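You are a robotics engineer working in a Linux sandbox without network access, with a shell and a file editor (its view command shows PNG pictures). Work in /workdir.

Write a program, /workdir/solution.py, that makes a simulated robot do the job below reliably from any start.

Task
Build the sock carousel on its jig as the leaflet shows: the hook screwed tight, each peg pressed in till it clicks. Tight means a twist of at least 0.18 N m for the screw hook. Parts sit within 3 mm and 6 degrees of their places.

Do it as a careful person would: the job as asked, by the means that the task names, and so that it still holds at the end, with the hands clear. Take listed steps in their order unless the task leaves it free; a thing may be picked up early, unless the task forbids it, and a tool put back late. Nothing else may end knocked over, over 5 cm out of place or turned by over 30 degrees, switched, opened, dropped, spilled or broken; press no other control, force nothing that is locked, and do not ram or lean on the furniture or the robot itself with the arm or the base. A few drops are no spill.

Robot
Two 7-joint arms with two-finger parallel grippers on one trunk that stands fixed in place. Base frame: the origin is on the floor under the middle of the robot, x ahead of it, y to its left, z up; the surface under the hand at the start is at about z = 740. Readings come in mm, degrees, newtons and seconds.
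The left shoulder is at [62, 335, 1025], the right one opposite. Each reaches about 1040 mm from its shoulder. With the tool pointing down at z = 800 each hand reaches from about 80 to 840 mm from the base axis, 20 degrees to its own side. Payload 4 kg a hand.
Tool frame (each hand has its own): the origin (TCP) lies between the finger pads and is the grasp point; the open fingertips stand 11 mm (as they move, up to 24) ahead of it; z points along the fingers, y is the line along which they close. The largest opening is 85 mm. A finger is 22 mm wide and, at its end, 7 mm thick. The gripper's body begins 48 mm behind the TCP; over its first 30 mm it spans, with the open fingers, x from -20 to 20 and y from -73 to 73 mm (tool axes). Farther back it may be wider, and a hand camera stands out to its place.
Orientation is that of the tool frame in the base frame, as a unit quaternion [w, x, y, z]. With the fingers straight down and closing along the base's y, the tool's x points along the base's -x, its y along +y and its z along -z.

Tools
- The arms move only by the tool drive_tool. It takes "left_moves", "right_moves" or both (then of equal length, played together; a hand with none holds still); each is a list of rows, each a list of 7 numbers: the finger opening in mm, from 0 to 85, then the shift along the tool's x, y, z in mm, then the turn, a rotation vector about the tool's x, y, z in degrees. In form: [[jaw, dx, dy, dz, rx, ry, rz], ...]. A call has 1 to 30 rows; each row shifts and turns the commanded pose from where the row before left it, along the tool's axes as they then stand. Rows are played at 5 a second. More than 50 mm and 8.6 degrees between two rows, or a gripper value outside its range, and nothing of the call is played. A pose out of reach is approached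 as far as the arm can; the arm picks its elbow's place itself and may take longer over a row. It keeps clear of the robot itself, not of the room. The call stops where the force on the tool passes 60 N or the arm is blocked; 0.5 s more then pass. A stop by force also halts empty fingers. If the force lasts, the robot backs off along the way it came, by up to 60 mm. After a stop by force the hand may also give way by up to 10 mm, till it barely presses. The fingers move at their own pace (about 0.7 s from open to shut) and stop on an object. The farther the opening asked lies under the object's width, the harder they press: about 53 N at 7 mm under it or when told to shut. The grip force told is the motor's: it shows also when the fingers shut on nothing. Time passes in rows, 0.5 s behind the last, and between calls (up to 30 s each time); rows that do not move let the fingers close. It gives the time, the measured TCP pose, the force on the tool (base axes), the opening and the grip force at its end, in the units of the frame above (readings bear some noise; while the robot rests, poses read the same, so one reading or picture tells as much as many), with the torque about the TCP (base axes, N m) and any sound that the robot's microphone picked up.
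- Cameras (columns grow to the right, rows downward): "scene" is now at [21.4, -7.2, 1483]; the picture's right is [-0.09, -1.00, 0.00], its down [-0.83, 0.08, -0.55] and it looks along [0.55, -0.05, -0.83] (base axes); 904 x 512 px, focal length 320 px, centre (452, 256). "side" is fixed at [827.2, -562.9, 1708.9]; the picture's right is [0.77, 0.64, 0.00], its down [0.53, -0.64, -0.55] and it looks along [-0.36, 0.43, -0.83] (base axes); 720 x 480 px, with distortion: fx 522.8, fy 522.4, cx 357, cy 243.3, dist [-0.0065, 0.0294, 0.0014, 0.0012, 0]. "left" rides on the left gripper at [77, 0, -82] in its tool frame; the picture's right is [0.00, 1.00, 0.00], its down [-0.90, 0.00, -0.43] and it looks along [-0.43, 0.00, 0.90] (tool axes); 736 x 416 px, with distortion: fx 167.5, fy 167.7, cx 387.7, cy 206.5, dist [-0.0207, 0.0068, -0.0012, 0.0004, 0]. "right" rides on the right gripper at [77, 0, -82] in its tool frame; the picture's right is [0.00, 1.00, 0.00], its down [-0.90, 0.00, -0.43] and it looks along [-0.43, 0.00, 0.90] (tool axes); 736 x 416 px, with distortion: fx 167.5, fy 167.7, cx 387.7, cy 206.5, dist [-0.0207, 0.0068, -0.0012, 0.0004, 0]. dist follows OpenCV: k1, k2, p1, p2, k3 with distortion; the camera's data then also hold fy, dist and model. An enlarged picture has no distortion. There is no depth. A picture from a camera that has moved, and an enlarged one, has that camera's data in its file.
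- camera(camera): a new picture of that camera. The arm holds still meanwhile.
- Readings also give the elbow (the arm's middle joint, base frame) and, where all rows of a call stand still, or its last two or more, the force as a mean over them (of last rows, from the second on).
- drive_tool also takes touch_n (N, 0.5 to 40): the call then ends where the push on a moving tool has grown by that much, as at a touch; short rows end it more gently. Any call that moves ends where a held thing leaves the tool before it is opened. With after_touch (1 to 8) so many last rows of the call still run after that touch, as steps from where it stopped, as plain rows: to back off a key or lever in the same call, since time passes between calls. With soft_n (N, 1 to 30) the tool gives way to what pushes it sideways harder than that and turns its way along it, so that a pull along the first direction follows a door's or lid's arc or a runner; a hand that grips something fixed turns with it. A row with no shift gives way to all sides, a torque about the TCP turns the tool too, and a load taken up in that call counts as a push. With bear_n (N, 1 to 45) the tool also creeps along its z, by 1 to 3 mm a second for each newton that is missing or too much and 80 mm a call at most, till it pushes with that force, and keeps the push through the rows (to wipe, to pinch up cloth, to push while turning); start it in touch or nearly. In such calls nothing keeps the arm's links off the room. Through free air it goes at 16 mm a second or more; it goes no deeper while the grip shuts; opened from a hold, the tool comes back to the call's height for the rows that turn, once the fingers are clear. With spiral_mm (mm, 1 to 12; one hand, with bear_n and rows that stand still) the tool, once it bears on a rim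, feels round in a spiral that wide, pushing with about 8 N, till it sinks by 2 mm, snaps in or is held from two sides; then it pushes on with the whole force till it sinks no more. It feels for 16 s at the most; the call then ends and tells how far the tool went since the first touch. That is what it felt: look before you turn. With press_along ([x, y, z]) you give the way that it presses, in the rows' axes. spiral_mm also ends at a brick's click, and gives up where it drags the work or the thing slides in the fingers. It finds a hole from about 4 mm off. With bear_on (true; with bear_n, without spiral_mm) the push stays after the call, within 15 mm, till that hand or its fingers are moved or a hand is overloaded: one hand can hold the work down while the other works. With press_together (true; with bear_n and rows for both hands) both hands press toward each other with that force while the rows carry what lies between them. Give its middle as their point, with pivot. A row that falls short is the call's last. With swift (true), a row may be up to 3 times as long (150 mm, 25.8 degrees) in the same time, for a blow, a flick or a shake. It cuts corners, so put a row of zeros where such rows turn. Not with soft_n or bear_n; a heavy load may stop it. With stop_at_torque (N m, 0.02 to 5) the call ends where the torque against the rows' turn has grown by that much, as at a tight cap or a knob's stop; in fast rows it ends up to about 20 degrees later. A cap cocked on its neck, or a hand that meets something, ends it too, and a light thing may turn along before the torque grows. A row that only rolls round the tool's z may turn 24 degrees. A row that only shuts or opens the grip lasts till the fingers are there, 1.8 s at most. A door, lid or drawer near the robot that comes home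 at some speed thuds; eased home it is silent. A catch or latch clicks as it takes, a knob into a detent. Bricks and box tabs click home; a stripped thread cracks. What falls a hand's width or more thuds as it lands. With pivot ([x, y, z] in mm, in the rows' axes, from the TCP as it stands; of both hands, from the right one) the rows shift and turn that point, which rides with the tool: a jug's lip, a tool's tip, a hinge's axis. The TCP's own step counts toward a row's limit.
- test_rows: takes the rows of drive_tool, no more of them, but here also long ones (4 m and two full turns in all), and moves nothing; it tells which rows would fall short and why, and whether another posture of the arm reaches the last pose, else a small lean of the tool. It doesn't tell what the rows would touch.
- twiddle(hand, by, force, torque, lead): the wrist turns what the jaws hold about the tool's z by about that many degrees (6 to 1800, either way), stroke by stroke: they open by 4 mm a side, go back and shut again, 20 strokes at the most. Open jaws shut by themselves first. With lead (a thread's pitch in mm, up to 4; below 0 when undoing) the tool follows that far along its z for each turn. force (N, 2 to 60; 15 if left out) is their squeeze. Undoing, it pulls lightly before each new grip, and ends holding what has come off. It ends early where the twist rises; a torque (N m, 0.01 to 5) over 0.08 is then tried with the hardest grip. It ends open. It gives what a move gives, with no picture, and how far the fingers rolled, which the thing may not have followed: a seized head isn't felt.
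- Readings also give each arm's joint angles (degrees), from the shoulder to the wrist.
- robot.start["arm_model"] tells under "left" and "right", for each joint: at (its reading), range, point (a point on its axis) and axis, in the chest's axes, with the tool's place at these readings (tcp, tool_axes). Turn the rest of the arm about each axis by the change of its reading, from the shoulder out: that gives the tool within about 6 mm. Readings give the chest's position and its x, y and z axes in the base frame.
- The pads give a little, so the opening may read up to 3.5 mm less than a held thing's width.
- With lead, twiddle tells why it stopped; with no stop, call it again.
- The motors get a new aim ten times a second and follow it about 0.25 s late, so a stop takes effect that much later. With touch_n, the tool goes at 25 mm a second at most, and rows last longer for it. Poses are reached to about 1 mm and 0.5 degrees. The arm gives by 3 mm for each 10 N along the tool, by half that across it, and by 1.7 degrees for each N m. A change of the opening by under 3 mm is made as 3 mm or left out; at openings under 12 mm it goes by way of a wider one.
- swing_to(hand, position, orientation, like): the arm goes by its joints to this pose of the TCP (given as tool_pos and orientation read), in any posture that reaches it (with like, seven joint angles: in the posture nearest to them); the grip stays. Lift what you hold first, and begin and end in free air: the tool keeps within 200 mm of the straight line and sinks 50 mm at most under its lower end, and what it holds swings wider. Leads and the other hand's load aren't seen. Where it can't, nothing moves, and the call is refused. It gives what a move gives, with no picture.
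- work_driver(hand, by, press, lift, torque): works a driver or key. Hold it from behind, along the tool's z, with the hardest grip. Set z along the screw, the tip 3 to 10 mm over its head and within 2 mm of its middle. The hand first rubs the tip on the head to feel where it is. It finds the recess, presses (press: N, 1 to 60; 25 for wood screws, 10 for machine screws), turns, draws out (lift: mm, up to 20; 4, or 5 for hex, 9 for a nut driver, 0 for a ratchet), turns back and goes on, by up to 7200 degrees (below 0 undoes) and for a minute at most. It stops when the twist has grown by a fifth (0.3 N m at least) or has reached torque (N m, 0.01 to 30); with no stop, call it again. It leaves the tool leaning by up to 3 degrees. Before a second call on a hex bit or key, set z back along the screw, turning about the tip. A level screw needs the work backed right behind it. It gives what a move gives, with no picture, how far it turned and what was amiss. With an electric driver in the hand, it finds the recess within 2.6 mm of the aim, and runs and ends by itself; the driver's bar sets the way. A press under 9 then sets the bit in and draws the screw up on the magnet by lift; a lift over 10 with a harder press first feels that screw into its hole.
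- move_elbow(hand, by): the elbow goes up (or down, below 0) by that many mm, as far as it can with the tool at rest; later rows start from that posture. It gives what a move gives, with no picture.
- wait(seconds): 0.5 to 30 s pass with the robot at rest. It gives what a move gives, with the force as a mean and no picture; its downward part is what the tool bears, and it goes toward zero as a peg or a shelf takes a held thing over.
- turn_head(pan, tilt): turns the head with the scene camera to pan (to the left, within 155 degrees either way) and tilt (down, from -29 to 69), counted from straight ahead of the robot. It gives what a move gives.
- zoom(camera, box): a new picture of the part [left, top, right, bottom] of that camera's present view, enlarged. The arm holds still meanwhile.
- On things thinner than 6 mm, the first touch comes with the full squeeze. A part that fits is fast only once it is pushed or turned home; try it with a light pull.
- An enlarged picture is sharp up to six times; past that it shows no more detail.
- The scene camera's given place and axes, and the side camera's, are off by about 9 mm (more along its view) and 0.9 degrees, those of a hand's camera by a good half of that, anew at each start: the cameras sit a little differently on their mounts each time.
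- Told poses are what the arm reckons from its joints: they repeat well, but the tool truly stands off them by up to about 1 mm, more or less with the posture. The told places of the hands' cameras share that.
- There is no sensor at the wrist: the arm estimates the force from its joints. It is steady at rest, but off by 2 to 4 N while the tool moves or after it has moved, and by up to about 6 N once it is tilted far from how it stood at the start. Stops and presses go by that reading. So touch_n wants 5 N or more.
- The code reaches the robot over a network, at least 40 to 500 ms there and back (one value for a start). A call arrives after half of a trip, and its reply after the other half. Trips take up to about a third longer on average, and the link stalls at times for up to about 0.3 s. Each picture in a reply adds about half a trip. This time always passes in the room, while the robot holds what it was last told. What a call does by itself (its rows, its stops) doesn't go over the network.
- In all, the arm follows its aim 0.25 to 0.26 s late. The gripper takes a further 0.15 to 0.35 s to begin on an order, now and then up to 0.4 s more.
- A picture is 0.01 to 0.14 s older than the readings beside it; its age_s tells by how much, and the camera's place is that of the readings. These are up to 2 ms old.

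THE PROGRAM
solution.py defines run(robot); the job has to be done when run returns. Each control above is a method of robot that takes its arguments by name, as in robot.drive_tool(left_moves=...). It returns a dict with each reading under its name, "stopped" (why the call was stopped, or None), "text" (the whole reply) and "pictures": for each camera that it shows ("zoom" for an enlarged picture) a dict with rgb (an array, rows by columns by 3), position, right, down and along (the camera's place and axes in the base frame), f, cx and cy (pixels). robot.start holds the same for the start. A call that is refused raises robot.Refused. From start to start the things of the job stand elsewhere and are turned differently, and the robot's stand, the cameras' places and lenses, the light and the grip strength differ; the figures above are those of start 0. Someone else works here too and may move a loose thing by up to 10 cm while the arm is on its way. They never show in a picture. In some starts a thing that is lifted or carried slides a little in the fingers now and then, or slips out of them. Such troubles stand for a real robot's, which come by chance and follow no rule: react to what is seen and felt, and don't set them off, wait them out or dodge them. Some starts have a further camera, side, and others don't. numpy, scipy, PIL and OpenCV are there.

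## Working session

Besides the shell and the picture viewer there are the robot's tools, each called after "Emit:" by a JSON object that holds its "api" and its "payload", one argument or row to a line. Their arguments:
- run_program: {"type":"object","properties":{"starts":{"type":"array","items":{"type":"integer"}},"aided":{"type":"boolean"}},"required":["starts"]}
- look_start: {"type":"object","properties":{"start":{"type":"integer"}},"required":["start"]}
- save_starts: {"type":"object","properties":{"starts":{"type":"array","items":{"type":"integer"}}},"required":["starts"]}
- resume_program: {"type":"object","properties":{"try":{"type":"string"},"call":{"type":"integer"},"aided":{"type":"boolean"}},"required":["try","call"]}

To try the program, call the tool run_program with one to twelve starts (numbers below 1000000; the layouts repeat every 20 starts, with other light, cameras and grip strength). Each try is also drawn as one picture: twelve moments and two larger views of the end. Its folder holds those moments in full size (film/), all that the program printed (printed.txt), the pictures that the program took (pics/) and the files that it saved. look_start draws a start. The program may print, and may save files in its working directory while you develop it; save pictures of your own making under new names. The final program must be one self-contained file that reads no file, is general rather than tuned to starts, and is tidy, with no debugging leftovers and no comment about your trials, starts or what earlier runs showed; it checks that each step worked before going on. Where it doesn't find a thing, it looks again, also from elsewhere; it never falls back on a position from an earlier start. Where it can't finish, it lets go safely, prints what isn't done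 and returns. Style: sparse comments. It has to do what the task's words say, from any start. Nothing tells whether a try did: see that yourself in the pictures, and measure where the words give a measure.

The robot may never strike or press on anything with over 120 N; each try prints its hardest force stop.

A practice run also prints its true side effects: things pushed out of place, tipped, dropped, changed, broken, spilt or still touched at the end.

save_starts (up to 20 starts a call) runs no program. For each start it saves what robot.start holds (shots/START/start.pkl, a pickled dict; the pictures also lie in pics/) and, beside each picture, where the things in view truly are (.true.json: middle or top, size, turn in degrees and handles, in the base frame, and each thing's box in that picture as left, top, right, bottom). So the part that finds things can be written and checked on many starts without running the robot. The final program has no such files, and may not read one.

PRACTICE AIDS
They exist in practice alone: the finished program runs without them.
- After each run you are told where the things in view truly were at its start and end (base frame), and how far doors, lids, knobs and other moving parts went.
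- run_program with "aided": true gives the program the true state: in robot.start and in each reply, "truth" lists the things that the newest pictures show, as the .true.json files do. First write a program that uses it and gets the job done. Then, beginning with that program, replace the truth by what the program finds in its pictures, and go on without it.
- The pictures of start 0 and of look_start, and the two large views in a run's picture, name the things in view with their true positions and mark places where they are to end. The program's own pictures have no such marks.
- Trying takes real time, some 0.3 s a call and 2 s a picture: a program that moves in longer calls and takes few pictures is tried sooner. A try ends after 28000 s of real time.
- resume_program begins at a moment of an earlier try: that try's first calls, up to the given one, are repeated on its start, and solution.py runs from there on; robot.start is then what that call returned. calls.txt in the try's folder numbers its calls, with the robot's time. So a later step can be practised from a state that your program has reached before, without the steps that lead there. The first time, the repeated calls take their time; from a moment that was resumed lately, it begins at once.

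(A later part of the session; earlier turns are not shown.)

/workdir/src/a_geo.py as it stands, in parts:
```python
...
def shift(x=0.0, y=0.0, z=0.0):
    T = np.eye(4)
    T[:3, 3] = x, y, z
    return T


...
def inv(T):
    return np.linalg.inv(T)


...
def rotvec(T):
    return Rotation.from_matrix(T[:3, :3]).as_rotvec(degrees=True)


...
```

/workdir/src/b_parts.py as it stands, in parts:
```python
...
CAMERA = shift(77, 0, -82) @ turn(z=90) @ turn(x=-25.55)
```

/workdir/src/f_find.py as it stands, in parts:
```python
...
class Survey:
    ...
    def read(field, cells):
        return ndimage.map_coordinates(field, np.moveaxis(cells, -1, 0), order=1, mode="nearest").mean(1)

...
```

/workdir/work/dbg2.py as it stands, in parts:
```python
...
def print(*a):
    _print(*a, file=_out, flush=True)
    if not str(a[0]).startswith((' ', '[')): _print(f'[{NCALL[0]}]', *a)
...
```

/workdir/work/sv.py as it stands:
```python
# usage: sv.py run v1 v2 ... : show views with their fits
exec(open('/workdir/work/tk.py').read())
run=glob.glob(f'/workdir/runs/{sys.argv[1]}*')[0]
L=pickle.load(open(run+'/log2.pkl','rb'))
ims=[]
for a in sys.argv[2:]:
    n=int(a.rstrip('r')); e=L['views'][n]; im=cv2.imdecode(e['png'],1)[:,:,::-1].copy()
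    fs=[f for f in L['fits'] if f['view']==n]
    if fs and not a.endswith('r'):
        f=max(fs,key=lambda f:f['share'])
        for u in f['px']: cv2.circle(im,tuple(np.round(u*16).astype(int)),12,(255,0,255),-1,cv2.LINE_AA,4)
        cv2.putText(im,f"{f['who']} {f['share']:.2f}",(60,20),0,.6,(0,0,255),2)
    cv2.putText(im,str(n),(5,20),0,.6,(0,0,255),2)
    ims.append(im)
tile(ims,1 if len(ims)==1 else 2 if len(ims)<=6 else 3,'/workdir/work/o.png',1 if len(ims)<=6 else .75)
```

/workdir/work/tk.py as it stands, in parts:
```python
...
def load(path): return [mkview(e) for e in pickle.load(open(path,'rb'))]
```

View /workdir/work/o.png

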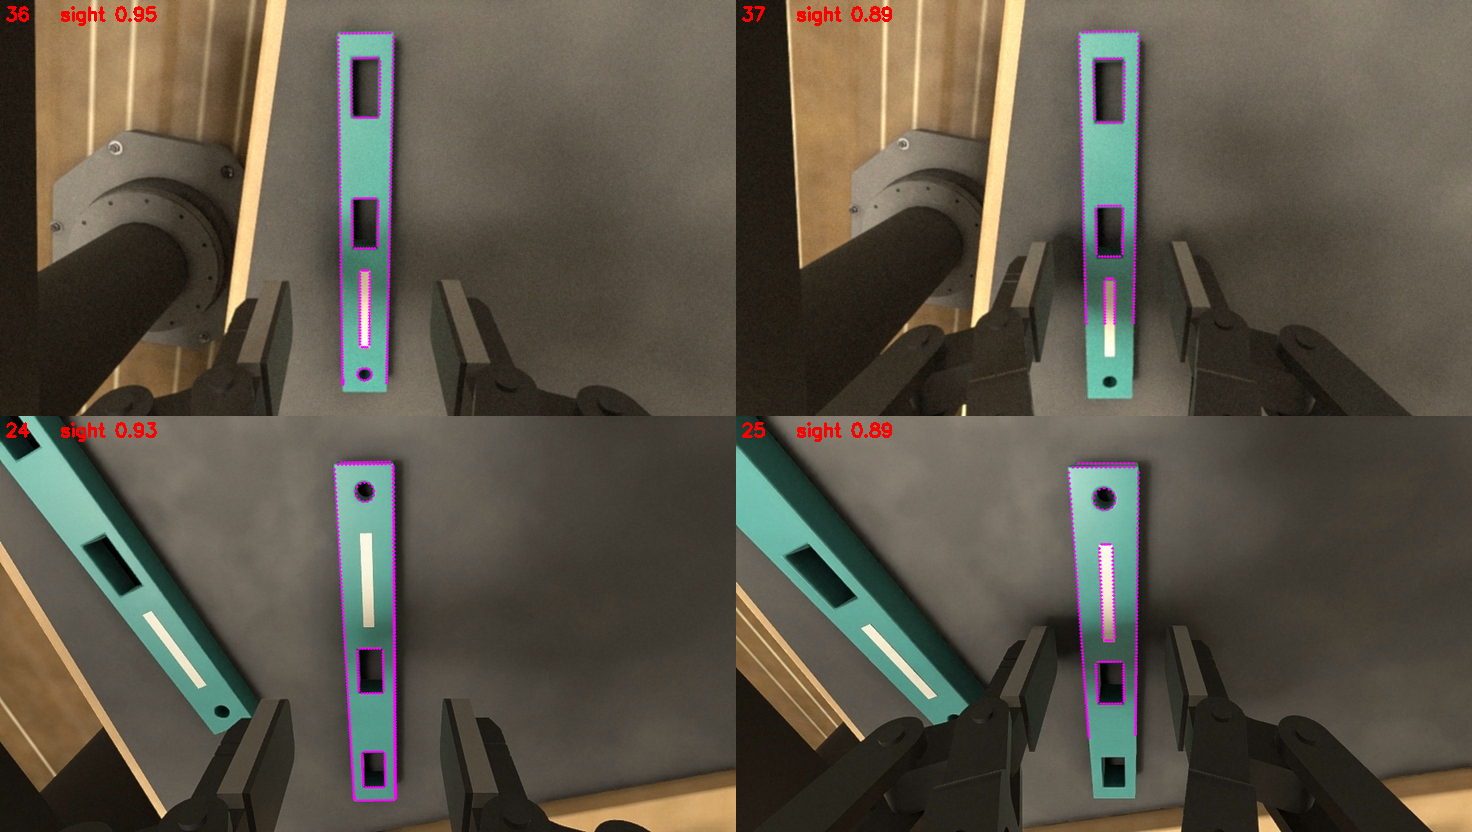

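```bash
cd /workdir && cat src/d_view.py; grep -n "CAMERA" src/*.py | head -20
```

```text
# ---------------------------------------------------------------- pictures

class View:
    """An enlarged picture from a hand's camera; `mask` holds what stands in the way."""

    def __init__(self, picture, hand):
        self.rgb, self.f, self.hand = picture["rgb"], picture["f"], hand
        self.centre = np.array([picture["cx"], picture["cy"]]) - 0.5
        self.size = np.array(self.rgb.shape[1::-1])
        self.tone = cv2.GaussianBlur(self.rgb.astype(np.float32), (0, 0), 0.9)
        self.told = shift(*picture["position"])
        axes = np.c_[picture["right"], picture["down"], picture["along"]]
        self.told[:3, :3] = Rotation.from_matrix(axes).as_matrix()
        self.tool = self.told @ inv(CAMERA)
        self.mask = Shape()

    @property
    def pose(self):
        return self.told @ self.hand.mount

    @property
    def eye(self):
        return self.pose[:3, 3]

    def behind(self, shape):
        """The same picture, with the shape in the way as well."""
        view = copy(self)
        view.mask = Shape().add(self.mask).add(shape, edges=False)
        return view

    def keyed(self, colour):
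        """The same picture; for a peg's colour, with all else blacked out."""
        view = copy(self)
        if colour in SLOTS:
            view.tone = self.tone * np.maximum(ramp(view.tints[colour], 0.1, 0.5), view.glare)[..., None]
            vars(view).pop("contrast", None)
        return view

    def project(self, points):
        q = (points - self.eye) @ self.pose[:3, :3]
        return self.centre + self.f * q[..., :2] / np.maximum(q[..., 2:], 1.0)

    def inside(self, pixels, border=3):
        return ((pixels > border) & (pixels < self.size - 1 - border)).all(-1)

    def sample(self, image, pixels):
        flat = pixels.reshape(len(pixels), -1, 2).astype(np.float32)
        parts = [cv2.remap(image, flat[k:k + 20000], None, cv2.INTER_LINEAR, borderMode=cv2.BORDER_REPLICATE)
                 for k in range(0, len(flat), 20000)]
        return np.concatenate(parts).reshape(pixels.shape[:-1] + image.shape[2:])

    def shows(self, shape, T, points):
        world = apply(T, points)
        hidden = shape.hides(apply(inv(T), self.eye), points) | self.mask.hides(self.eye, world, 0.3)
        return self.inside(self.project(world)) & ~hidden

    def visible(self, shape, T):
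        """Edge points of the shape at T that can be seen, in the shape's own frame."""
        eye = apply(inv(T), self.eye)
        points, tangents = shape.edges(eye)
        keep = self.shows(shape, T, points) & (np.abs((unit(points - eye) * tangents).sum(1)) < 0.97)
        return points[keep], tangents[keep]

    def mismarks(self, shape, T):
        """How far each mark that faces the camera has the wrong colour."""
        points = shape.marks[:, :3]
        facing = shape.clearance(points + 10 * unit(apply(inv(T), self.eye) - points)) > 3
        marks = shape.marks[facing & self.shows(shape, T, points)]
        u, v = np.round(self.project(apply(T, marks[:, :3]))).astype(int).T
        return np.abs(self.tints["teal"][v, u] - marks[:, 3])

    def normals(self, points, tangents):
        pixels = self.project(points)
        t = unit(self.project(points + 0.2 * tangents) - pixels)
        return pixels, np.stack([-t[..., 1], t[..., 0]], -1)

    def find_edges(self, points, tangents, reach):
        """Looks across each edge, `reach` mm either way, for the picture's nearest strong edge."""
        pixels, normals = self.normals(points, tangents)
        scale = self.f / ((points - self.eye) @ self.pose[:3, 2])
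        span = np.maximum(reach * scale, 2.0)[:, None]
        n = int(min(span.max(), 70)) + 2
        steps = np.arange(-n, n + 1.0)
        across = pixels[:, None] + steps[:, None] * normals[:, None]
        along = np.stack([normals[:, 1], -normals[:, 0]], -1)[:, None]
        tone = sum(self.sample(self.tone, across + k * along) for k in (-1.5, 0, 1.5)) / 3
        slope = np.linalg.norm(tone[:, 2:] - tone[:, :-2], axis=2) / 2 / (tone.mean((1, 2))[:, None] + 25)
        mid, steps = slope[:, 1:-1], steps[2:-2]
        peak = (mid >= slope[:, :-2]) & (mid > slope[:, 2:]) & (np.abs(steps) <= span)
        worth = peak * np.minimum(mid, 0.12) * np.exp(-(steps / span) ** 2)
        best, row = worth.argmax(1), np.arange(len(points))
        a, b, c = slope[row, best], slope[row, best + 1], slope[row, best + 2]
        offset = steps[best] + np.clip((a - c) / np.minimum(2 * (a - 2 * b + c), -1e-9), -1, 1)
        weight = np.clip((b - 0.012) / 0.04, 0, 1) * (worth[row, best] > 0)
        return pixels + offset[:, None] * normals, normals / scale[:, None], weight

    def region(self, shape, T):
        """Rows and columns of pixels that show the shape at T."""
        rows, columns = np.nonzero(shape.outline(lambda points: self.project(apply(T, points)), self.size))
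        some = np.linspace(0, len(rows) - 1, min(len(rows), 4999)).astype(int)
        rows, columns = rows[some], columns[some]
        rays = unit(np.c_[np.c_[columns, rows] - self.centre, np.full(len(some), self.f)]) @ self.pose[:3, :3].T
        own = shape.depth(apply(inv(T), self.eye), rays @ T[:3, :3], 0.2)
        seen = own < self.mask.depth(self.eye, rays)
        return rows[seen], columns[seen]

    def explained(self, shape, T):
        """How much of the picture's edges within its outline the shape accounts for, and of how much."""
        own = self.region(shape, T)
        points, tangents = self.visible(shape, T)
        drawn = np.ones(self.size[::-1], np.uint8)
        for along in np.linspace(-0.8, 0.8, 7):
            u, v = np.round(self.project(apply(T, points + along * tangents))).astype(int).T
            drawn[np.clip(v, 0, self.size[1] - 1), np.clip(u, 0, self.size[0] - 1)] = 0
        scale = self.f / np.linalg.norm(T[:3, 3] - self.eye)
        near = cv2.distanceTransform(drawn, cv2.DIST_L2, 3) < 1.6 + 0.7 * scale
        strength = self.contrast[own]
        return np.array([(strength * near[own]).sum(), strength.sum()])

    @cached_property
    def contrast(self):
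        slope = np.linalg.norm(np.dstack(np.gradient(self.tone, axis=(0, 1))), axis=2)
        slope /= cv2.blur(self.tone.mean(2), (9, 9)) + 25
        return ramp(slope - cv2.GaussianBlur(slope, (0, 0), 3), 0.015, 0.06)

    @cached_property
    def glare(self):
        """How far each pixel is overexposed, so that its colour tells nothing."""
        return ramp(self.tone.max(2), 235, 250) * ramp(self.tone.min(2), 130, 180)

    @cached_property
    def tints(self):
        """How much each pixel is of each of the kit's colours, from 0 to 1."""
        tone = self.tone + 2
        light = tone.mean(2)
        dull = (np.ptp(tone, axis=2) < 0.22 * light) & (light > 30) & (light < 150)
        dark = 80.0
        if dull.mean() > 0.15:
            tone = tone / np.median(tone[dull] / light[dull, None], axis=0)
            dark = np.median(light[dull])
        r, g, b = np.moveaxis(tone / (light[..., None] + 8), 2, 0)
        grey = 1 - ramp(np.abs(r - b), 0.14, 0.26)
        return {"teal": ramp(np.minimum(g, b) - r, 0.05, 0.13),
                "white": grey * ramp(np.log(light / dark), 0.1, 0.75),
                "wood": ramp(r - b, 0.05, 0.2) * ramp(light / dark, 1.0, 1.4),
                "red": ramp((r - g) - 1.3 * (g - b), 0.08, 0.2) * ramp(r - g, 0.15, 0.3),
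                "yellow": ramp((g - b) - 1.3 * (r - g), 0.1, 0.22) * ramp(g - b, 0.25, 0.4)}


def colour_share(views, shape, T, colour):
    pixels = [(view, view.region(shape, T)) for view in views]
    tints = np.concatenate([view.tints[colour][own] for view, own in pixels])
    weights = np.maximum(tints, np.concatenate([1 - 0.8 * view.glare[own] for view, own in pixels]))
    return tints.sum() / weights.sum() if len(tints) > 20 else 0.0


def coloured(views, kind, T):
    if kind.colour == "white":      # in shadow it looks like the table
        return colour_share(views, kind.shape, T, "teal") < 0.25
    return colour_share(views, kind.shape, T, kind.colour) > 0.35


def solve(stage, spread, reaches):
    """Fits parameters so that model edges meet picture edges.

    stage(v) sets the cameras and returns (view, shape, pose) triples; `spread` is how far each
    parameter may be expected to be from zero. Returns v and the share of edges that were met.
    """
    spread = np.asarray(spread, float)
    v = np.zeros(len(spread))
    share = 0.0
    for reach in reaches:
        pairs = []
        for view, shape, T in stage(v):
            points, tangents = view.visible(shape, T)
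            if len(points):
                pairs.append((points, *view.find_edges(apply(T, points), tangents @ T[:3, :3].T, reach)))
            else:
                pairs.append((points, np.zeros((0, 2)), np.zeros((0, 2)), np.zeros(0)))
        weight = np.concatenate([pair[3] for pair in pairs])
        if len(weight) < 12:
            return v, 0.0

        def misses(u):
            return np.concatenate([((view.project(apply(T, points)) - pixels) * normals).sum(1)
                                   for (view, _, T), (points, pixels, normals, _) in zip(stage(u), pairs)])

        miss = misses(v)
        slopes = np.stack([(misses(v + 0.01 * e) - miss) / 0.01 for e in np.eye(len(v))], 1)
        step, left = np.zeros(len(v)), miss
        for soft in (reach, reach / 2, reach / 4, reach / 4):
            w = weight / (1 + (left / soft) ** 2) ** 2 / max(reach / 2, 0.5) ** 2
            step = -np.linalg.solve(slopes.T @ (slopes * w[:, None]) + np.diag(spread ** -2),
                                    slopes.T @ (w * miss) + v / spread ** 2)
            left = miss + slopes @ step
        v = v + step
        share = np.mean((weight > 0.15) & (np.abs(left) < max(reach / 2, 0.4)))
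    stage(v)
    return v, share


SURE = 0.45     # the score from which a match is believed
FLAT = (20, 20, 0, 0, 0, 20)
COARSE = (8, 6, 4, 3, 2, 2)
FINE = (4, 3, 2, 1.5, 1, 0.7, 0.5)


def fit(views, shape, T, spread=FLAT, reaches=FINE):
    """Refines the pose T; `spread` is the freedom along and about the shape's own axes."""
    spread = np.asarray(spread, float)
    free = np.eye(6)[spread > 0]
    v, share = solve(lambda u: [(view, shape, T @ nudge(u @ free)) for view in views], spread[spread > 0], reaches)
    return T @ nudge(v @ free), share


def match(views, shape, T, spread=FLAT, reaches=FINE):
    """A fit with a score, up to 1, that also counts wrong marks and edges which the shape leaves unexplained."""
    T, share = fit(views, shape, T, spread, reaches)
    explained, of = sum(view.explained(shape, T) for view in views)
    if len(shape.marks):
        wrong = np.concatenate([view.mismarks(shape, T) for view in views])
        share *= 1 - 0.6 * wrong.sum() / max(len(wrong), 6)
    return share * np.sqrt(min(explained / (of * shape.detail + 1e-6), 1)), T


def best_lie(views, lies, ground, reaches):
    """The score, the lie and the ground pose that suit the pictures best near `ground`."""
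    tried = [(*match(views, lie.shape, ground @ turn(z=twin), FLAT, reaches), lie)
             for lie in lies for twin in lie.twins]
    score, ground, lie = max(tried, key=lambda entry: entry[0])
    return score, lie, ground


src/b_parts.py:183:CAMERA = shift(77, 0, -82) @ turn(z=90) @ turn(x=-25.55)
src/d_view.py:14:        self.tool = self.told @ inv(CAMERA)
src/e_hand.py:175:        q = apply(inv(self.pose @ CAMERA @ self.mount), points)
src/h_job.py:100:                T = turn(z=outward + 180 + roll) @ turn(y=lean * share) @ FLIP @ CAMERA
src/h_job.py:101:                T = hand.within_reach(shift(*middle - T[:3, 3]) @ T @ shift(z=-distance) @ inv(CAMERA))
```

```bash
cd /workdir && cat src/f_find.py; grep -h "mount" runs/03[5-9]*/trace.txt | cut -c1-120
```

```text
# ---------------------------------------------------------------- finding things

CELL = 2.5
GROUND = np.stack(np.meshgrid(np.arange(80, 980, CELL), np.arange(-720, 720, CELL)), -1)


def footprint(shape, T, half):
    return shape.outline(lambda points: apply(T, points)[:, :2] / CELL + half, (2 * half + 1,) * 2)


def grown(mask, mm):
    return cv2.dilate(mask, cv2.getStructuringElement(cv2.MORPH_ELLIPSE, (2 * int(mm / CELL) + 1,) * 2))


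class Survey:
    """Pictures of the table from above, merged into ground plans."""

    def __init__(self, views):
        self.views = views
        self.known = Shape()

    def plan(self, colour, height):
        points = np.dstack([GROUND, np.full(GROUND.shape[:2], TABLE + height)])
        total, weight = np.zeros(GROUND.shape[:2], np.float32), 1e-6
        for view in self.views:
            pixels = view.project(points)
            free = 1 - Shape().add(view.mask).add(self.known).outline(view.project, view.size)
            steep = unit(view.eye - points)[..., 2] ** 12
            w = view.sample(cv2.erode(free, None).astype(np.float32), pixels) * view.inside(pixels) * steep
            total += w * view.sample(view.tints[colour].astype(np.float32), pixels)
            weight = weight + w
        return (total / weight).astype(np.float32)

    def search(self, colour, height, shape, yaws, count=1, rim=None):
        """The best places on the table for the shape, with their scores."""
        plan = self.plan(colour, height)
        half = int((np.linalg.norm(shape.cloud[:, :2], axis=1).max() + 30) / CELL)
        best, turned = np.full(plan.shape, -1.0), np.zeros(plan.shape)
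        for yaw in yaws:
            own = footprint(shape, turn(z=yaw), half)
            band = footprint(rim, turn(z=yaw), half) if rim else grown(own, 13) - grown(own, 3)
            score = cv2.filter2D(plan, -1, own / own.sum() - band / band.sum(), borderType=cv2.BORDER_CONSTANT)
            turned[score > best] = yaw
            best = np.maximum(best, score)
        found = []
        for _ in range(count):
            cell = np.unravel_index(best.argmax(), best.shape)
            T = shift(*GROUND[cell], TABLE) @ turn(z=turned[cell])
            found.append((best[cell], T))
            taken = shape.outline(lambda p: (apply(T, p)[:, :2] - GROUND[0, 0]) / CELL, best.shape[::-1])
            best[(grown(taken, 15) > 0) | (np.linalg.norm(GROUND - GROUND[cell], axis=2) < 20)] = -1
        return found

    def showing(self, shape, T, count=1):
        """The pictures that show the shape at T best."""
        points = apply(T, shape.cloud)

        def worth(view):
            seen = view.inside(view.project(points)) & ~view.mask.hides(view.eye, points)
            seen &= ~self.known.hides(view.eye, points, -3)
            return seen.mean() ** 2 * view.f / np.linalg.norm(view.eye - T[:3, 3]) ** 2
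        return sorted(self.views, key=worth, reverse=True)[:count]

    def refine(self, shape, T, spread=FLAT, count=1):
        return fit(self.showing(shape, T, count), shape, T, spread, COARSE)

    def confirmed(self, shape, guesses, spread=FLAT):
        """The pose, of (score, pose) guesses, that colours and edges bear out best, or None."""
        tried = [(score, *self.refine(shape, T, spread)) for score, T in guesses if score > 0.2]
        score, T, share = max(tried, key=lambda entry: entry[0] + entry[2], default=(0, None, 0))
        return T if share > 0.3 and score + share > 0.9 else None

    def jig(self):
        guesses = self.search("wood", 12, board_shape(), range(-45, 45, 3), 3)
        return self.confirmed(JIG, [(score, T @ turn(z=45)) for score, T in guesses], (20, 20, 5, 0, 0, 10))

    def rest(self):
        return self.confirmed(REST, self.search("wood", 70, REST, range(0, 180, 4), 4))

    def leaflet(self):
        foot, front = Shape(), Shape()
        foot.block(2, 22, -210, 210, 0, 1)
        front.block(-22, -2, -210, 210, 0, 1)
        (score, T), = self.search("white", 0, foot, range(-50, 51, 2), rim=front)
        return self.refine(LEAFLET, T, count=3)[0] if score > 0.25 else None

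    def pegs(self, rest):
        """The pegs that stand in the rest."""
        found = []
        for hole in HOLES:
            views = self.showing(HEAD, rest @ hole, 2)
            share, colour = max((colour_share([view], HEAD, rest @ hole, colour), colour)
                                for colour in SLOTS for view in views)
            if share > 0.35:
                found.append(Part(KINDS[colour], rest @ hole))
        return found

    def lying(self, wanted):
        """Parts that lie on the table, as many of each kind as `wanted` lists at the most."""
        guesses = []
        for kind in dict.fromkeys(wanted):
            for lie in (lie for lie in kind.lies if lie.yaws):
                for score, ground in self.search(kind.colour, lie.height, lie.shape, lie.yaws, 6):
                    if score > 0.42:
                        edges, _, ground = best_lie(self.showing(lie.shape, ground), [lie], ground, COARSE)
                        guesses.append((score + edges, Part(kind, ground @ lie.pose, lie)))
        found, wanted = [], list(wanted)
        for score, part in sorted(guesses, key=lambda guess: -guess[0]):
            if score > 0.85 and part.kind in wanted and not any(overlap(part, other) for other in found):
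                wanted.remove(part.kind)
                found.append(part)
        return found


def overlap(a, b):
    points = apply(inv(b.pose) @ a.pose, a.kind.shape.cloud)
    return np.mean(b.kind.shape.clearance(points) < 5) > 0.3


def carve(views, colour, points, alike):
    """Which points may, and which seem to, lie in something of this colour other than the things `alike`."""
    seen, agree, fresh = np.zeros((3, len(points)))
    for view in views:
        pixels = view.project(points)
        clear = view.inside(pixels) & ~view.mask.hides(view.eye, points, 1.0)
        tinted = clear & (view.sample(view.tints[colour].astype(np.float32), pixels) > 0.35)
        known = cv2.dilate(alike.outline(view.project, view.size), None, iterations=3)
        seen += clear
        agree += tinted
        fresh += tinted & (view.sample(known, pixels) == 0)
    may = agree >= 0.8 * seen
    return may, may & (fresh >= 2)


def lattice(low, high, step):
    return np.stack(np.meshgrid(*[np.arange(a, b, step) for a, b in zip(low, high)], indexing="ij"), -1)


def lumps(grid, solid):
    """The connected sets of solid points, the largest first."""
    labels, count = ndimage.label(solid.reshape(grid.shape[:3]), np.ones((3, 3, 3)))
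    sizes = np.bincount(labels.ravel(), minlength=count + 1)[1:]
    return [grid[labels == k + 1] for k in np.argsort(-sizes)[:8] if sizes[k] >= 5]


def traces(views, colour, alike):
    """Spots, on the table or up on something, where an unknown thing of this colour seems to be."""
    grid = lattice((*GROUND[0, 0], TABLE + 4), (*GROUND[-1, -1], TABLE + 150), 7)
    return [lump.mean(0) for lump in lumps(grid, carve(views, colour, grid.reshape(-1, 3), alike)[1])]


def likely_poses(shape, grid, may, lump, count):
    """Poses in which the shape covers the lump and keeps to where it may be, found by random climbs."""
    rng, step = np.random.default_rng(0), grid[0, 0, 1, 2] - grid[0, 0, 0, 2]
    middle = shape.cloud.mean(0)
    own = lattice(shape.cloud.min(0) - 30, shape.cloud.max(0) + 30, 2)
    gaps = np.maximum(shape.clearance(own.reshape(-1, 3)), 0).reshape(own.shape[:3])
    body, lump = rng.choice(own[gaps == 0], 120) - middle, rng.choice(lump, 120)
    outside = ndimage.distance_transform_edt(~may.reshape(grid.shape[:3])) * step

    def read(field, cells):
        return ndimage.map_coordinates(field, np.moveaxis(cells, -1, 0), order=1, mode="nearest").mean(1)

    def cost(turns, places):
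        R = turns.as_matrix()
        world = body @ R.transpose(0, 2, 1) + places[:, None]
        inner = (lump - places[:, None]) @ R + middle
        return (read(outside, (world - grid[0, 0, 0]) / step) + np.maximum(TABLE - world[..., 2], 0).mean(1)
                + 0.5 * read(gaps, (inner - own[0, 0, 0]) / 2))

    turns, places = Rotation.from_quat(rng.normal(size=(200, 4))), np.tile(lump.mean(0), (200, 1))
    costs = cost(turns, places)
    for size in np.geomspace(1, 0.05, 250):
        tried = (Rotation.from_rotvec(rng.normal(0, 0.5 * size, (200, 3))) * turns,
                 places + rng.normal(0, 7 * size, (200, 3)))
        new = cost(*tried)
        better = (new < costs)[:, None]
        turns = Rotation.from_quat(np.where(better, tried[0].as_quat(), turns.as_quat()))
        places, costs = np.where(better, tried[1], places), np.minimum(new, costs)
    poses = []
    for k in np.argsort(costs):
        T = shift(*places[k]) @ turn(*turns[int(k)].as_rotvec(degrees=True)) @ shift(*-middle)
        if len(poses) < count and all(apart(T, U)[0] > 8 or apart(T, U)[1] > 18 for U in poses):
            poses.append(T)
    return poses


def stray_pose(views, kind, spot, alike):
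    """The score and the pose of a part that lies in any way near the spot."""
    grid = lattice((*spot[:2] - 100, TABLE + 1.5), (*spot[:2] + 100, TABLE + 200), 3)
    may, seems = carve(views, kind.colour, grid.reshape(-1, 3), alike)
    found = lumps(grid, seems)
    if not found:
        return 0.0, None
    lump = max(found, key=lambda points: len(points) ** 0.5 / (25 + np.linalg.norm(points.mean(0) - spot)))
    free = (6, 6, 6, 12, 12, 12)
    rough = [match(views[::2], kind.shape, T, free, COARSE) for T in likely_poses(kind.shape, grid, may, lump, 24)]
    rough.sort(key=lambda entry: -entry[0])
    middle = shift(*(kind.shape.cloud.min(0) + kind.shape.cloud.max(0)) / 2)
    twins = [rough[0][1] @ middle @ turn(*half) @ inv(middle) for half in 180 * np.eye(3)]
    return max((match(views, kind.shape, T, free) for T in [T for _, T in rough[:4]] + twins),
               key=lambda entry: entry[0])


   mount [-2.5   1.48  5.38] rv[0.23 0.62 0.44] jig [-5.01 -6.7  -1.5 ] rv[-0.03  0.03  0.  ]
   mount [3.59 3.31 9.86] rv[-0.03 -0.36 -0.2 ] jig [-5.18 -6.17  0.14] rv[0.02 0.02 0.05]
   mount [ 6.01  4.83 -5.35] rv[ 0.28 -0.31  0.17] jig [ 6.6   0.73 -1.73] rv[-0.03 -0.09 -0.04]
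   mount [ 3.19 -4.89 -2.77] rv[-0.22  0.09  0.67] jig [ 5.69 -0.42  0.37] rv[-0.18 -0.12 -0.63]
   mount [1.03 2.91 5.42] rv[ 0.08 -0.44  0.21] jig [ 5.55  2.36 -1.45] rv[ 0.01 -0.02 -0.37]
   mount [ 7.84 -2.3  -0.51] rv[ 0.07  0.07 -0.14] jig [6.32 2.59 0.31] rv[-0.07 -0.04 -0.7 ]
   mount [ 4.57 -1.84 -1.  ] rv[ 0.03 -0.   -0.45] jig [-0.92 -2.14 -1.41] rv[-0.07 -0.02  0.23]
   mount [1.2  3.58 2.87] rv[ 0.26 -0.14 -0.12] jig [-2.03 -2.22 -0.21] rv[-0.   -0.03  0.1 ]
   mount [ 1.4  -0.42  1.38] rv[-0.42 -0.11 -0.35] jig [ 1.61  1.78 -1.77] rv[0.05 0.03 0.25]
   mount [-1.36 -0.56  1.28] rv[-0.07 -0.32  0.14] jig [0.54 1.12 0.49] rv[0.08 0.13 0.31]
   mount [-2.13 -0.15 -2.59] rv[-0.21  0.37 -0.71] jig [ 3.87  2.21 -1.38] rv[-0.06 -0.03 -0.28]
   mount [  1.21   0.32 -12.98] rv[-0.17 -0.19  0.22] jig [4.1  2.22 0.67] rv[ 0.    0.01 -0.29]
   mount [ 0.91 -4.13  8.42] rv[-0.18 -0.32  0.47] jig [ 3.    1.44 -1.47] rv[ 0.02  0.03 -0.68]
   mount [-0.32 -0.55 -4.38] rv[0.04 0.09 0.64] jig [2.89 0.64 0.47] rv[-0.04  0.08 -0.66]
   mount [-3.8  -1.42  3.33] rv[-0.43 -0.12 -0.05] jig [-0.61 -3.95 -1.63] rv[ 0.03 -0.01  0.51]
   mount [ 3.95  3.13 -5.57] rv[ 0.09 -0.01 -0.31] jig [ 1.38 -3.27  0.32] rv[ 0.03 -0.11  0.22]
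   mount [ 3.57 -1.24  8.7 ] rv[-0.47 -0.73  0.1 ] jig [ 5.41  2.93 -1.51] rv[-0.1  -0.09 -0.4 ]
   mount [-0.46  3.11 -6.01] rv[-0.77  0.96  0.1 ] jig [4.46 2.68 0.01] rv[-0.06 -0.03 -0.38]
   mount [ -0.87   1.07 -22.1 ] rv[-0.44 -0.66  0.26] jig [ 5.2  -4.33 -1.46] rv[-0.06 -0.06 -0.14]
   mount [6.4  0.7  1.58] rv[0.28 0.09 0.4 ] jig [ 5.89 -5.06 -0.09] rv[-0.15 -0.15 -0.31]
   mount [ 0.64 -3.15  6.16] rv[-0.11 -0.12  0.32] jig [-3.4  -1.73 -0.85] rv[ 0.07 -0.02 -0.28]
   mount [-3.31  3.03  2.54] rv[0.14 0.21 0.26] jig [-2.65 -1.47  0.49] rv[ 0.09 -0.07 -0.15]
   mount [-0.37 -3.74  5.11] rv[ 0.25 -0.45 -0.53] jig [ 0.79 -4.15 -2.3 ] rv[-0.08  0.08  0.4 ]
   mount [-1.73  0.8  -3.05] rv[ 0.03 -0.27 -0.19] jig [ 1.23 -4.35 -0.34] rv[-0.17  0.02  0.05]
```

```bash
cd /workdir && ls runs/039_start109/pics | head -8; cat runs/039_start109/pics/000_right.json; echo; cat runs/039_start109/pics/000_left.json; echo; ls shots | tr '\n' ' '; grep -h "pick" runs/039_start10[0-9]/trace.txt | grep hub
```

```text
000_left.json
000_left.png
000_right.json
000_right.png
000_scene.json
000_scene.png
000_side.json
000_side.png
{"position": [370.8, -441.7, 1151.6], "right": [0.0011, 1.0, -0.0003], "down": [0.9024, -0.0009, 0.4308], "along": [0.4308, -0.0007, -0.9024], "f": 167.5, "cx": 387.7, "cy": 206.5, "fy": 167.7, "dist": [-0.0207, 0.0068, -0.0012, 0.0004, 0], "model": "radial", "age_s": 0.08}
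{"position": [377.2, 74.9, 1198.4], "right": [0.0011, 1.0, -0.0003], "down": [0.9019, -0.0008, 0.4319], "along": [0.432, -0.0007, -0.9019], "f": 167.5, "cx": 387.7, "cy": 206.5, "fy": 167.7, "dist": [-0.0207, 0.0068, -0.0012, 0.0004, 0], "model": "radial", "age_s": 0.092}
0 1 10 11 12 13 14 15 16 17 18 19 2 3 4 5 6 7 8 9     pick right hub [ 621.3 -119.3  762.6] gap 58.0 lean 0 posture [ 600.   53. -108.]
    pick right hub [ 494.5 -274.4  762.3] gap 58.1 lean 0 posture [439.  31. -12.]
    pick left hub [ 338.7 -133.4  762.4] gap 58.0 lean 0 posture [547.  45. -85.]
    pick right hub [ 617.3 -208.9  762.6] gap 57.9 lean 0 posture [570.  48.  53.]
    pick left hub [259.3 -78.1 763. ] gap 58.0 lean 0 posture [460.  33.  14.]
    pick right hub [ 600.4 -137.9  764.7] gap 58.1 lean 9 posture [617.  63.  26.]
    pick right hub [554.2 -88.7 762.4] gap 58.1 lean 0 posture [554.  46. -53.]
    pick right hub [ 589.4 -135.5  762.4] gap 58.0 lean 0 posture [ 567.   48. -102.]
    pick right hub [ 412.9 -474.5  770.3] gap 58.0 lean 0 posture [382.  25. -67.]
```

Emit:
{"api": "save_starts", "payload": {
  "starts": [109,101,105]
}}

```text
shots/109: start.pkl, pics/000_scene.true.json, pics/000_right.true.json, pics/000_left.true.json, pics/000_side.true.json
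shots/101: start.pkl, pics/000_scene.true.json, pics/000_right.true.json, pics/000_left.true.json, pics/000_side.true.json
shots/105: start.pkl, pics/000_scene.true.json, pics/000_right.true.json, pics/000_left.true.json, pics/000_side.true.json
```

```bash
cd /workdir && cat work/tk.py; python - <<'E'
exec(open('/workdir/work/tk.py').read())
for s in list(range(20))+[101,105,109]:
    S=pickle.load(open(f'shots/{s}/start.pkl','rb'))
    o=[]
    for side in ('left','right'):
        w,x,y,z=S[side+'_orientation']; T=shift(*S[side+'_tool_pos']); T[:3,:3]=Rotation.from_quat([x,y,z,w]).as_matrix()
        p=S['pictures'][side]; C=shift(*p['position']); C[:3,:3]=np.c_[p['right'],p['down'],p['along']]
        D=inv(T)@C
        o.append(f"{D[:3,3]} {rotvec(inv(CAMERA)@D)} f{p['f']} {p['cx']} {p['cy']} {p['rgb'].shape}")
    print(s,*o)
E
python - <<'E'
import pickle, numpy as np
np.set_printoptions(precision=2, suppress=True, linewidth=200)
L=pickle.load(open('/workdir/runs/039_start109/log2.pkl','rb'))
for n in (18,19,20,21):
    v=L['views'][n]; print(n, v['told'])
E
sed -n 64,78p runs/039_start109/calls.txt; sed -n 6,20p runs/039_start109/trace.txt
```

```text
import sys,glob,pickle,json,os
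for f in sorted(glob.glob('/workdir/src/[a-y]_*.py')): exec(compile(open(f).read(),f,'exec'))
np.set_printoptions(precision=2, suppress=True, linewidth=200)
def draw(view,items,sc=1.0,reach=None):
    im=cv2.resize(view.rgb[:,:,::-1],None,fx=sc,fy=sc,interpolation=cv2.INTER_CUBIC).copy()
    for shape,T in items:
        p,t=view.visible(shape,T)
        for u in view.project(apply(T,p)):
            cv2.circle(im,tuple(np.round(((u+.5)*sc-.5)*16).astype(int)),12,(255,0,255),-1,cv2.LINE_AA,4)
    return im
def tile(ims,cols,out,sc=1):
    H=max(i.shape[0] for i in ims);W=max(i.shape[1] for i in ims)
    rows=(len(ims)+cols-1)//cols
    M=np.zeros((rows*H,cols*W,3),np.uint8)
    for k,i in enumerate(ims): M[k//cols*H:k//cols*H+i.shape[0],k%cols*W:k%cols*W+i.shape[1]]=i
    if sc!=1: M=cv2.resize(M,None,fx=sc,fy=sc,interpolation=cv2.INTER_AREA)
    cv2.imwrite(out,M)
def ps(T): return f"{T[:3,3]} rv{rotvec(T)}"
def fitdims(build,dims,free,stage,nv,spread,reaches):
    """stage(v)-> list of (view,T); joint fit of dims"""
    dims=dict(dims); v=np.zeros(nv); spread=np.r_[spread,np.full(len(free),3.)]
    for reach in reaches:
        sh=build(**dims); pairs=[]
        for view,T in stage(v):
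            idx,p,t=view.visible(sh,T)
            pairs.append((idx,apply(inv(T),view.eye),*view.find_edges(apply(T,p),t@T[:3,:3].T,reach)))
        weight=np.concatenate([p[-1] for p in pairs])
        def mis(u,s): return np.concatenate([((view.project(apply(T,s.edges(eye)[0][idx]))-px)*n).sum(1) for (view,T),(idx,eye,px,n,_) in zip(stage(u),pairs)])
        m=mis(v,sh); J=[(mis(v+.01*e,sh)-m)/.01 for e in np.eye(nv)]
        for k in free:
            for eps in (1e-4,-1e-4):
                s2=build(**{**dims,k:dims[k]+eps})
                if len(s2.points)==len(sh.points) and len(s2.cores)==len(sh.cores): break
            J.append((mis(v,s2)-m)/eps)
        J=np.stack(J,1); left=m
        for soft in (reach,reach/2,reach/4,reach/4):
            w=weight/(1+(left/soft)**2)**2/.25
            st=-np.linalg.solve(J.T@(J*w[:,None])+np.diag(spread**-2.),J.T@(w*m)+np.r_[v,np.zeros(len(free))]/spread**2); left=m+J@st
        v=v+st[:nv]
        for k,x in zip(free,st[nv:]): dims[k]+=x
    stage(v)
    print('median miss',np.median(np.abs(left[weight>.3])),'share',np.mean((weight>.15)&(np.abs(left)<.4)))
    print({k:round(float(x),2) for k,x in dims.items()})
    return v,dims
class FH:
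    def __init__(self,mount=np.eye(4)): self.mount=mount
def mkview(e):
    C=e['told']; rgb=e['rgb'] if 'rgb' in e else cv2.imdecode(e['png'],1)
    v=View(dict(rgb=rgb,f=e['f'],cx=e['centre'][0]+.5,cy=e['centre'][1]+.5,right=C[:3,0],down=C[:3,1],along=C[:3,2],position=C[:3,3]),FH(inv(C)@e['pose']))
    v.mask.solids=list(e['solids']); v.mask.corners=list(e.get('corners',[])); v.mask=v.mask if 'corners' in e else Shape().add(gripper_shape(85,False),v.tool); v.e=e; v.tag=e.get('tag'); return v
def load(path): return [mkview(e) for e in pickle.load(open(path,'rb'))]
0 [ 76.74   0.25 -82.15] [0.01 0.01 0.03] f167.5 387.7 206.5 (416, 736, 3) [ 77.   -0.1 -80.7] [-0.04  0.01  0.01] f167.5 387.7 206.5 (416, 736, 3)
1 [ 77.   -0.1 -81.9] [ 0.08  0.05 -0.01] f167.5 387.7 206.5 (416, 736, 3) [ 76.76   0.29 -80.65] [0.06 0.09 0.02] f167.5 387.7 206.5 (416, 736, 3)
2 [ 76.7   -0.25 -82.  ] [-0.04 -0.05  0.07] f167.5 387.7 206.5 (416, 736, 3) [ 77.3    0.15 -80.2 ] [-0.05 -0.06  0.03] f167.5 387.7 206.5 (416, 736, 3)
3 [ 77.3   0.  -81.8] [ 0.06  0.06 -0.07] f167.5 387.7 206.5 (416, 736, 3) [ 76.58  -0.54 -80.31] [ 0.15  0.09 -0.01] f167.5 387.7 206.5 (416, 736, 3)
4 [ 77.4    0.05 -82.1 ] [ 0.01  0.04 -0.09] f167.5 387.7 206.5 (416, 736, 3) [ 76.44   0.41 -80.05] [ 0.06  0.08 -0.05] f167.5 387.7 206.5 (416, 736, 3)
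5 [ 76.4  -0.5 -82.1] [ 0.11 -0.07 -0.15] f167.5 387.7 206.5 (416, 736, 3) [ 77.34   0.26 -80.25] [ 0.06 -0.15 -0.14] f167.5 387.7 206.5 (416, 736, 3)
6 [ 76.4  -0.1 -82. ] [ 0.13  0.04 -0.  ] f167.5 387.7 206.5 (416, 736, 3) [ 77.24  -0.06 -80.45] [0.12 0.04 0.05] f167.5 387.7 206.5 (416, 736, 3)
7 [ 76.6  -0.3 -81.8] [ 0.06  0.06 -0.09] f167.5 387.7 206.5 (416, 736, 3) [ 77.2   0.3 -80.4] [ 0.04  0.08 -0.08] f167.5 387.7 206.5 (416, 736, 3)
8 [ 77.2    0.05 -82.2 ] [ 0.03 -0.11 -0.09] f167.5 387.7 206.5 (416, 736, 3) [ 76.6   0.4 -80.4] [-0.04 -0.05 -0.13] f167.5 387.7 206.5 (416, 736, 3)
9 [ 77.56   0.3  -82.05] [ 0.01 -0.02 -0.04] f167.5 387.7 206.5 (416, 736, 3) [ 76.7   0.3 -80.3] [-0.01 -0.01 -0.06] f167.5 387.7 206.5 (416, 736, 3)
10 [ 76.4    0.04 -82.1 ] [ 0.09 -0.03  0.11] f167.5 387.7 206.5 (416, 736, 3) [ 77.34   0.25 -80.35] [ 0.04 -0.09  0.08] f167.5 387.7 206.5 (416, 736, 3)
11 [ 76.6   0.1 -82.1] [ 0.1   0.07 -0.01] f167.5 387.7 206.5 (416, 736, 3) [ 76.94  -0.3  -80.45] [ 0.08  0.09 -0.06] f167.5 387.7 206.5 (416, 736, 3)
12 [ 77.4   0.  -82.1] [0.02 0.01 0.01] f167.5 387.7 206.5 (416, 736, 3) [ 76.4   -0.04 -81.  ] [ 0.05 -0.   -0.02] f167.5 387.7 206.5 (416, 736, 3)
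13 [ 76.4   -0.21 -82.1 ] [ 0.03  0.   -0.  ] f167.5 387.7 206.5 (416, 736, 3) [ 77.1  -0.2 -80.4] [-0.03  0.01 -0.  ] f167.5 387.7 206.5 (416, 736, 3)
14 [ 77.    -0.25 -82.  ] [ 0.06 -0.    0.01] f167.5 387.7 206.5 (416, 736, 3) [ 76.9   0.6 -80.5] [ 0.02  0.06 -0.  ] f167.5 387.7 206.5 (416, 736, 3)
15 [ 77.3  -0.3 -82.1] [ 0.12  0.13 -0.1 ] f167.5 387.7 206.5 (416, 736, 3) [ 76.54  -0.14 -80.25] [ 0.13  0.05 -0.12] f167.5 387.7 206.5 (416, 736, 3)
16 [ 76.9    0.24 -81.8 ] [ 0.01 -0.01 -0.05] f167.5 387.7 206.5 (416, 736, 3) [ 76.78  -0.49 -80.61] [ 0.06 -0.07 -0.1 ] f167.5 387.7 206.5 (416, 736, 3)
17 [ 77.04  -0.06 -81.85] [0.07 0.08 0.01] f167.5 387.7 206.5 (416, 736, 3) [ 76.9   -0.05 -80.7 ] [-0.04 -0.01  0.08] f167.5 387.7 206.5 (416, 736, 3)
18 [ 77.1    0.15 -81.9 ] [0.01 0.01 0.05] f167.5 387.7 206.5 (416, 736, 3) [ 76.64  -0.3  -80.45] [0.02 0.02 0.08] f167.5 387.7 206.5 (416, 736, 3)
19 [ 76.9   0.  -82. ] [ 0.04 -0.   -0.04] f167.5 387.7 206.5 (416, 736, 3) [ 76.76  -0.27 -80.75] [ 0.04 -0.    0.07] f167.5 387.7 206.5 (416, 736, 3)
101 [ 76.97  -0.35 -81.91] [ 0.13 -0.02 -0.04] f167.5 387.7 206.5 (416, 736, 3) [ 76.84   0.45 -80.25] [ 0.07 -0.   -0.01] f167.5 387.7 206.5 (416, 736, 3)
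105 [ 76.9   0.3 -82. ] [ 0.1   0.03 -0.08] f167.5 387.7 206.5 (416, 736, 3) [ 77.04  -0.35 -80.75] [ 0.19  0.06 -0.05] f167.5 387.7 206.5 (416, 736, 3)
109 [ 76.5   0.  -82. ] [-0.04 -0.04  0.05] f167.5 387.7 206.5 (416, 736, 3) [ 73.6   0.1 -72.4] [ 0.03 -0.04  0.05] f167.5 387.7 206.5 (416, 736, 3)
18 [[  -1.     -0.     -0.    412.  ]
 [  -0.      0.9     0.43 -543.8 ]
 [  -0.      0.43   -0.9   895.7 ]
 [   0.      0.      0.      1.  ]]
19 [[  -1.     -0.02   -0.01  413.9 ]
 [  -0.02    0.9     0.44 -547.7 ]
 [  -0.      0.44   -0.9   842.  ]
 [   0.      0.      0.      1.  ]]
20 [[  -1.     -0.02   -0.01  413.7 ]
 [  -0.02    0.9     0.44 -547.8 ]
 [  -0.      0.44   -0.9   902.6 ]
 [   0.      0.      0.      1.  ]]
21 [[  1.     0.    -0.01 460.8 ]
 [  0.    -0.9   -0.43 121.3 ]
 [ -0.01   0.43  -0.9  926.5 ]
 [  0.     0.     0.     1.  ]]
64 77.1 s zoom
65 87.9 s test_rows
66 93.8 s drive_tool
67 93.9 s test_rows
68 96.3 s drive_tool
69 96.4 s zoom
70 98.0 s drive_tool
71 100.6 s drive_tool
72 100.7 s zoom
73 103.6 s drive_tool
74 105.0 s drive_tool
75 105.0 s zoom
76 105.5 s test_rows
77 112.0 s drive_tool
78 112.1 s zoom
    [('hook', 544, -186, 754, 96), ('arm', 425, 275, 740, 0), ('arm', 629, 270, 740, 0), ('cover', 662, -72, 740, 0), ('arm', 505, 422, 740, 0), ('hub', 412, -471, 740, 0), ('arm', 343, 332, 740, 0)] yyrryryr missing []
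[64] t77.1 grasp 
    v18 sight [ 0.12 -0.3   0.  ] rv[0.   0.   0.38] 0.86 x 0.90
    v18 sight [-0.   -0.33  0.  ] rv[ 0.    0.   -8.31] 0.58 x 0.66
    v18 sight [-0.16 -0.32  0.  ] rv[0.   0.   0.22] 0.51 x 0.55
    v18 sight [-0.25 -0.25  0.  ] rv[0.   0.   6.68] 0.58 x 0.62
    v19 sight [-0.1   0.19  0.  ] rv[0.   0.   0.02] 0.85 x 0.88
    v19 sight [-0.04  0.21  0.  ] rv[ 0.    0.   -2.09] 0.57 x 0.63
    v19 sight [0.04 0.21 0.  ] rv[0.   0.   0.55] 0.50 x 0.58
    v19 sight [0.12 0.16 0.  ] rv[0.   0.   1.08] 0.51 x 0.61
    pick right hub [ 412.9 -474.5  770.3] gap 58.0 lean 0 posture [382.  25. -67.]
    v20 check_held [ 0.35  0.19 -0.02] rv[-0.43  0.31  0.18] 0.79 x 0.86
[75] t105.0 insert right hub#0 
    v21 check_held [ 0.03 -0.02  0.02] rv[ 0.16 -0.01 -0.08] 0.82 x 0.85
    v22 locate [0.13 0.21 0.  ] rv[-0.   -0.   -0.01] 0.75 x 0.85
```

```bash
cd /workdir && python - <<'E'
import json
for t in json.load(open('shots/101/pics/000_scene.true.json')): print(t if not isinstance(t,dict) else {k:t[k] for k in t if k in('name','centre','middle','top','turn')})
E
python work/sv.py 039_start101 0 1 2 3 25 32; grep -v TEST runs/039_start101/trace.txt | sed -n 14,60p | cut -c1-200
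```

```text
time_s
things
  swing left [105.7, -31.1, 102.0, 96.1, 31.1, 79.1, -38.2] -> [-27.6, 14.1, -7.0, 95.3, 1.9, 70.4, -9.7] None
  traces#7 white [[99.0, 330.0, 850.0], [946.0, 385.0, 825.0], [308.0, 92.0, 768.0]]
  study#8 cover v57.. spot [ 99. 330. 850.] score 0.11 mid [100.87 314.82 911.07] tilt 86 true None 8s
Trying again: the left hand finds too few places to look from.
  swing left [110.8, -21.7, -17.2, 120.9, -0.7, 93.8, 22.3] -> [-28.7, 14.5, -8.0, 94.9, 2.0, 70.7, -9.8] None
[293] t394.7 survey 
[307] t411.2 review 
    v67 review [-0.12 -0.19  0.46] rv[1.25 3.24 2.04] 0.08 x 0.67
    ...............
  traces#9 white []
  traces#10 white []
  traces#11 white [[108.0, 334.0, 844.0], [948.0, 361.0, 816.0]]
  study#12 hub v78.. spot [108. 334. 844.] score 0.10 mid [104.63 342.6  885.47] tilt 90 true None 16s
Trying again: the left hand finds too few places to look from.
  swing left [128.3, -21.8, -1.2, 122.1, 2.6, 94.1, 11.1] -> [-27.7, 14.3, -7.0, 95.0, 1.8, 70.7, -9.6] None
[448] t564.5 survey 
[462] t582.4 review 
    v88 review [0.08 1.08 1.38] rv[2.09 2.97 0.51] 0.08 x 0.66
    ...............
  traces#13 white []
  traces#14 white []
  traces#15 white [[109.0, 334.0, 844.0], [948.0, 361.0, 817.0]]
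  study#16 hub v99.. spot [109. 334. 844.] score 0.09 mid [104.6  342.39 885.14] tilt 90 true None 14s
Trying again: the left hand finds too few places to look from.
  swing left [127.9, -21.8, -1.1, 122.1, 2.5, 94.0, 11.9] -> [-27.3, 14.4, -6.6, 95.0, 2.0, 70.7, -9.6] None
[603] t740.0 survey 
[617] t756.5 review 
    v109 review [1.33 0.18 0.23] rv[ 1.03 -0.18  4.6 ] 0.08 x 0.69
    ...............
  traces#17 white []
  traces#18 white []
  traces#19 white [[108.0, 335.0, 844.0], [948.0, 358.0, 816.0]]
  study#20 hub v120.. spot [108. 335. 844.] score 0.07 mid [110.01 338.44 893.42] tilt 95 true None 15s
Trying again: the left hand finds too few places to look from.
  swing left [125.5, -22.1, -2.0, 122.0, 2.4, 94.1, 12.6] -> [-28.1, 14.6, -7.4, 94.8, 1.8, 70.9, -9.4] None
[760] t915.8 survey 
[774] t932.1 review 
    v130 review [0.86 0.67 0.38] rv[1.35 0.32 0.76] 0.08 x 0.67
    ...............
  traces#21 white []
  traces#22 white []
  traces#23 white [[108.0, 335.0, 844.0], [950.0, 359.0, 814.0]]
  study#24 hub v141.. spot [108. 335. 844.] score 0.11 mid [104.68 342.26 886.1 ] tilt 90 true None 13s
Trying again: the left hand finds too few places to look from.
  swing left [123.9, -21.7, -3.6, 121.8, 2.2, 94.2, 13.1] -> [-27.2, 14.3, -6.0, 95.0, 1.4, 70.8, -9.1] None
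[917] t1092.3 survey 
[931] t1109.7 review 
```

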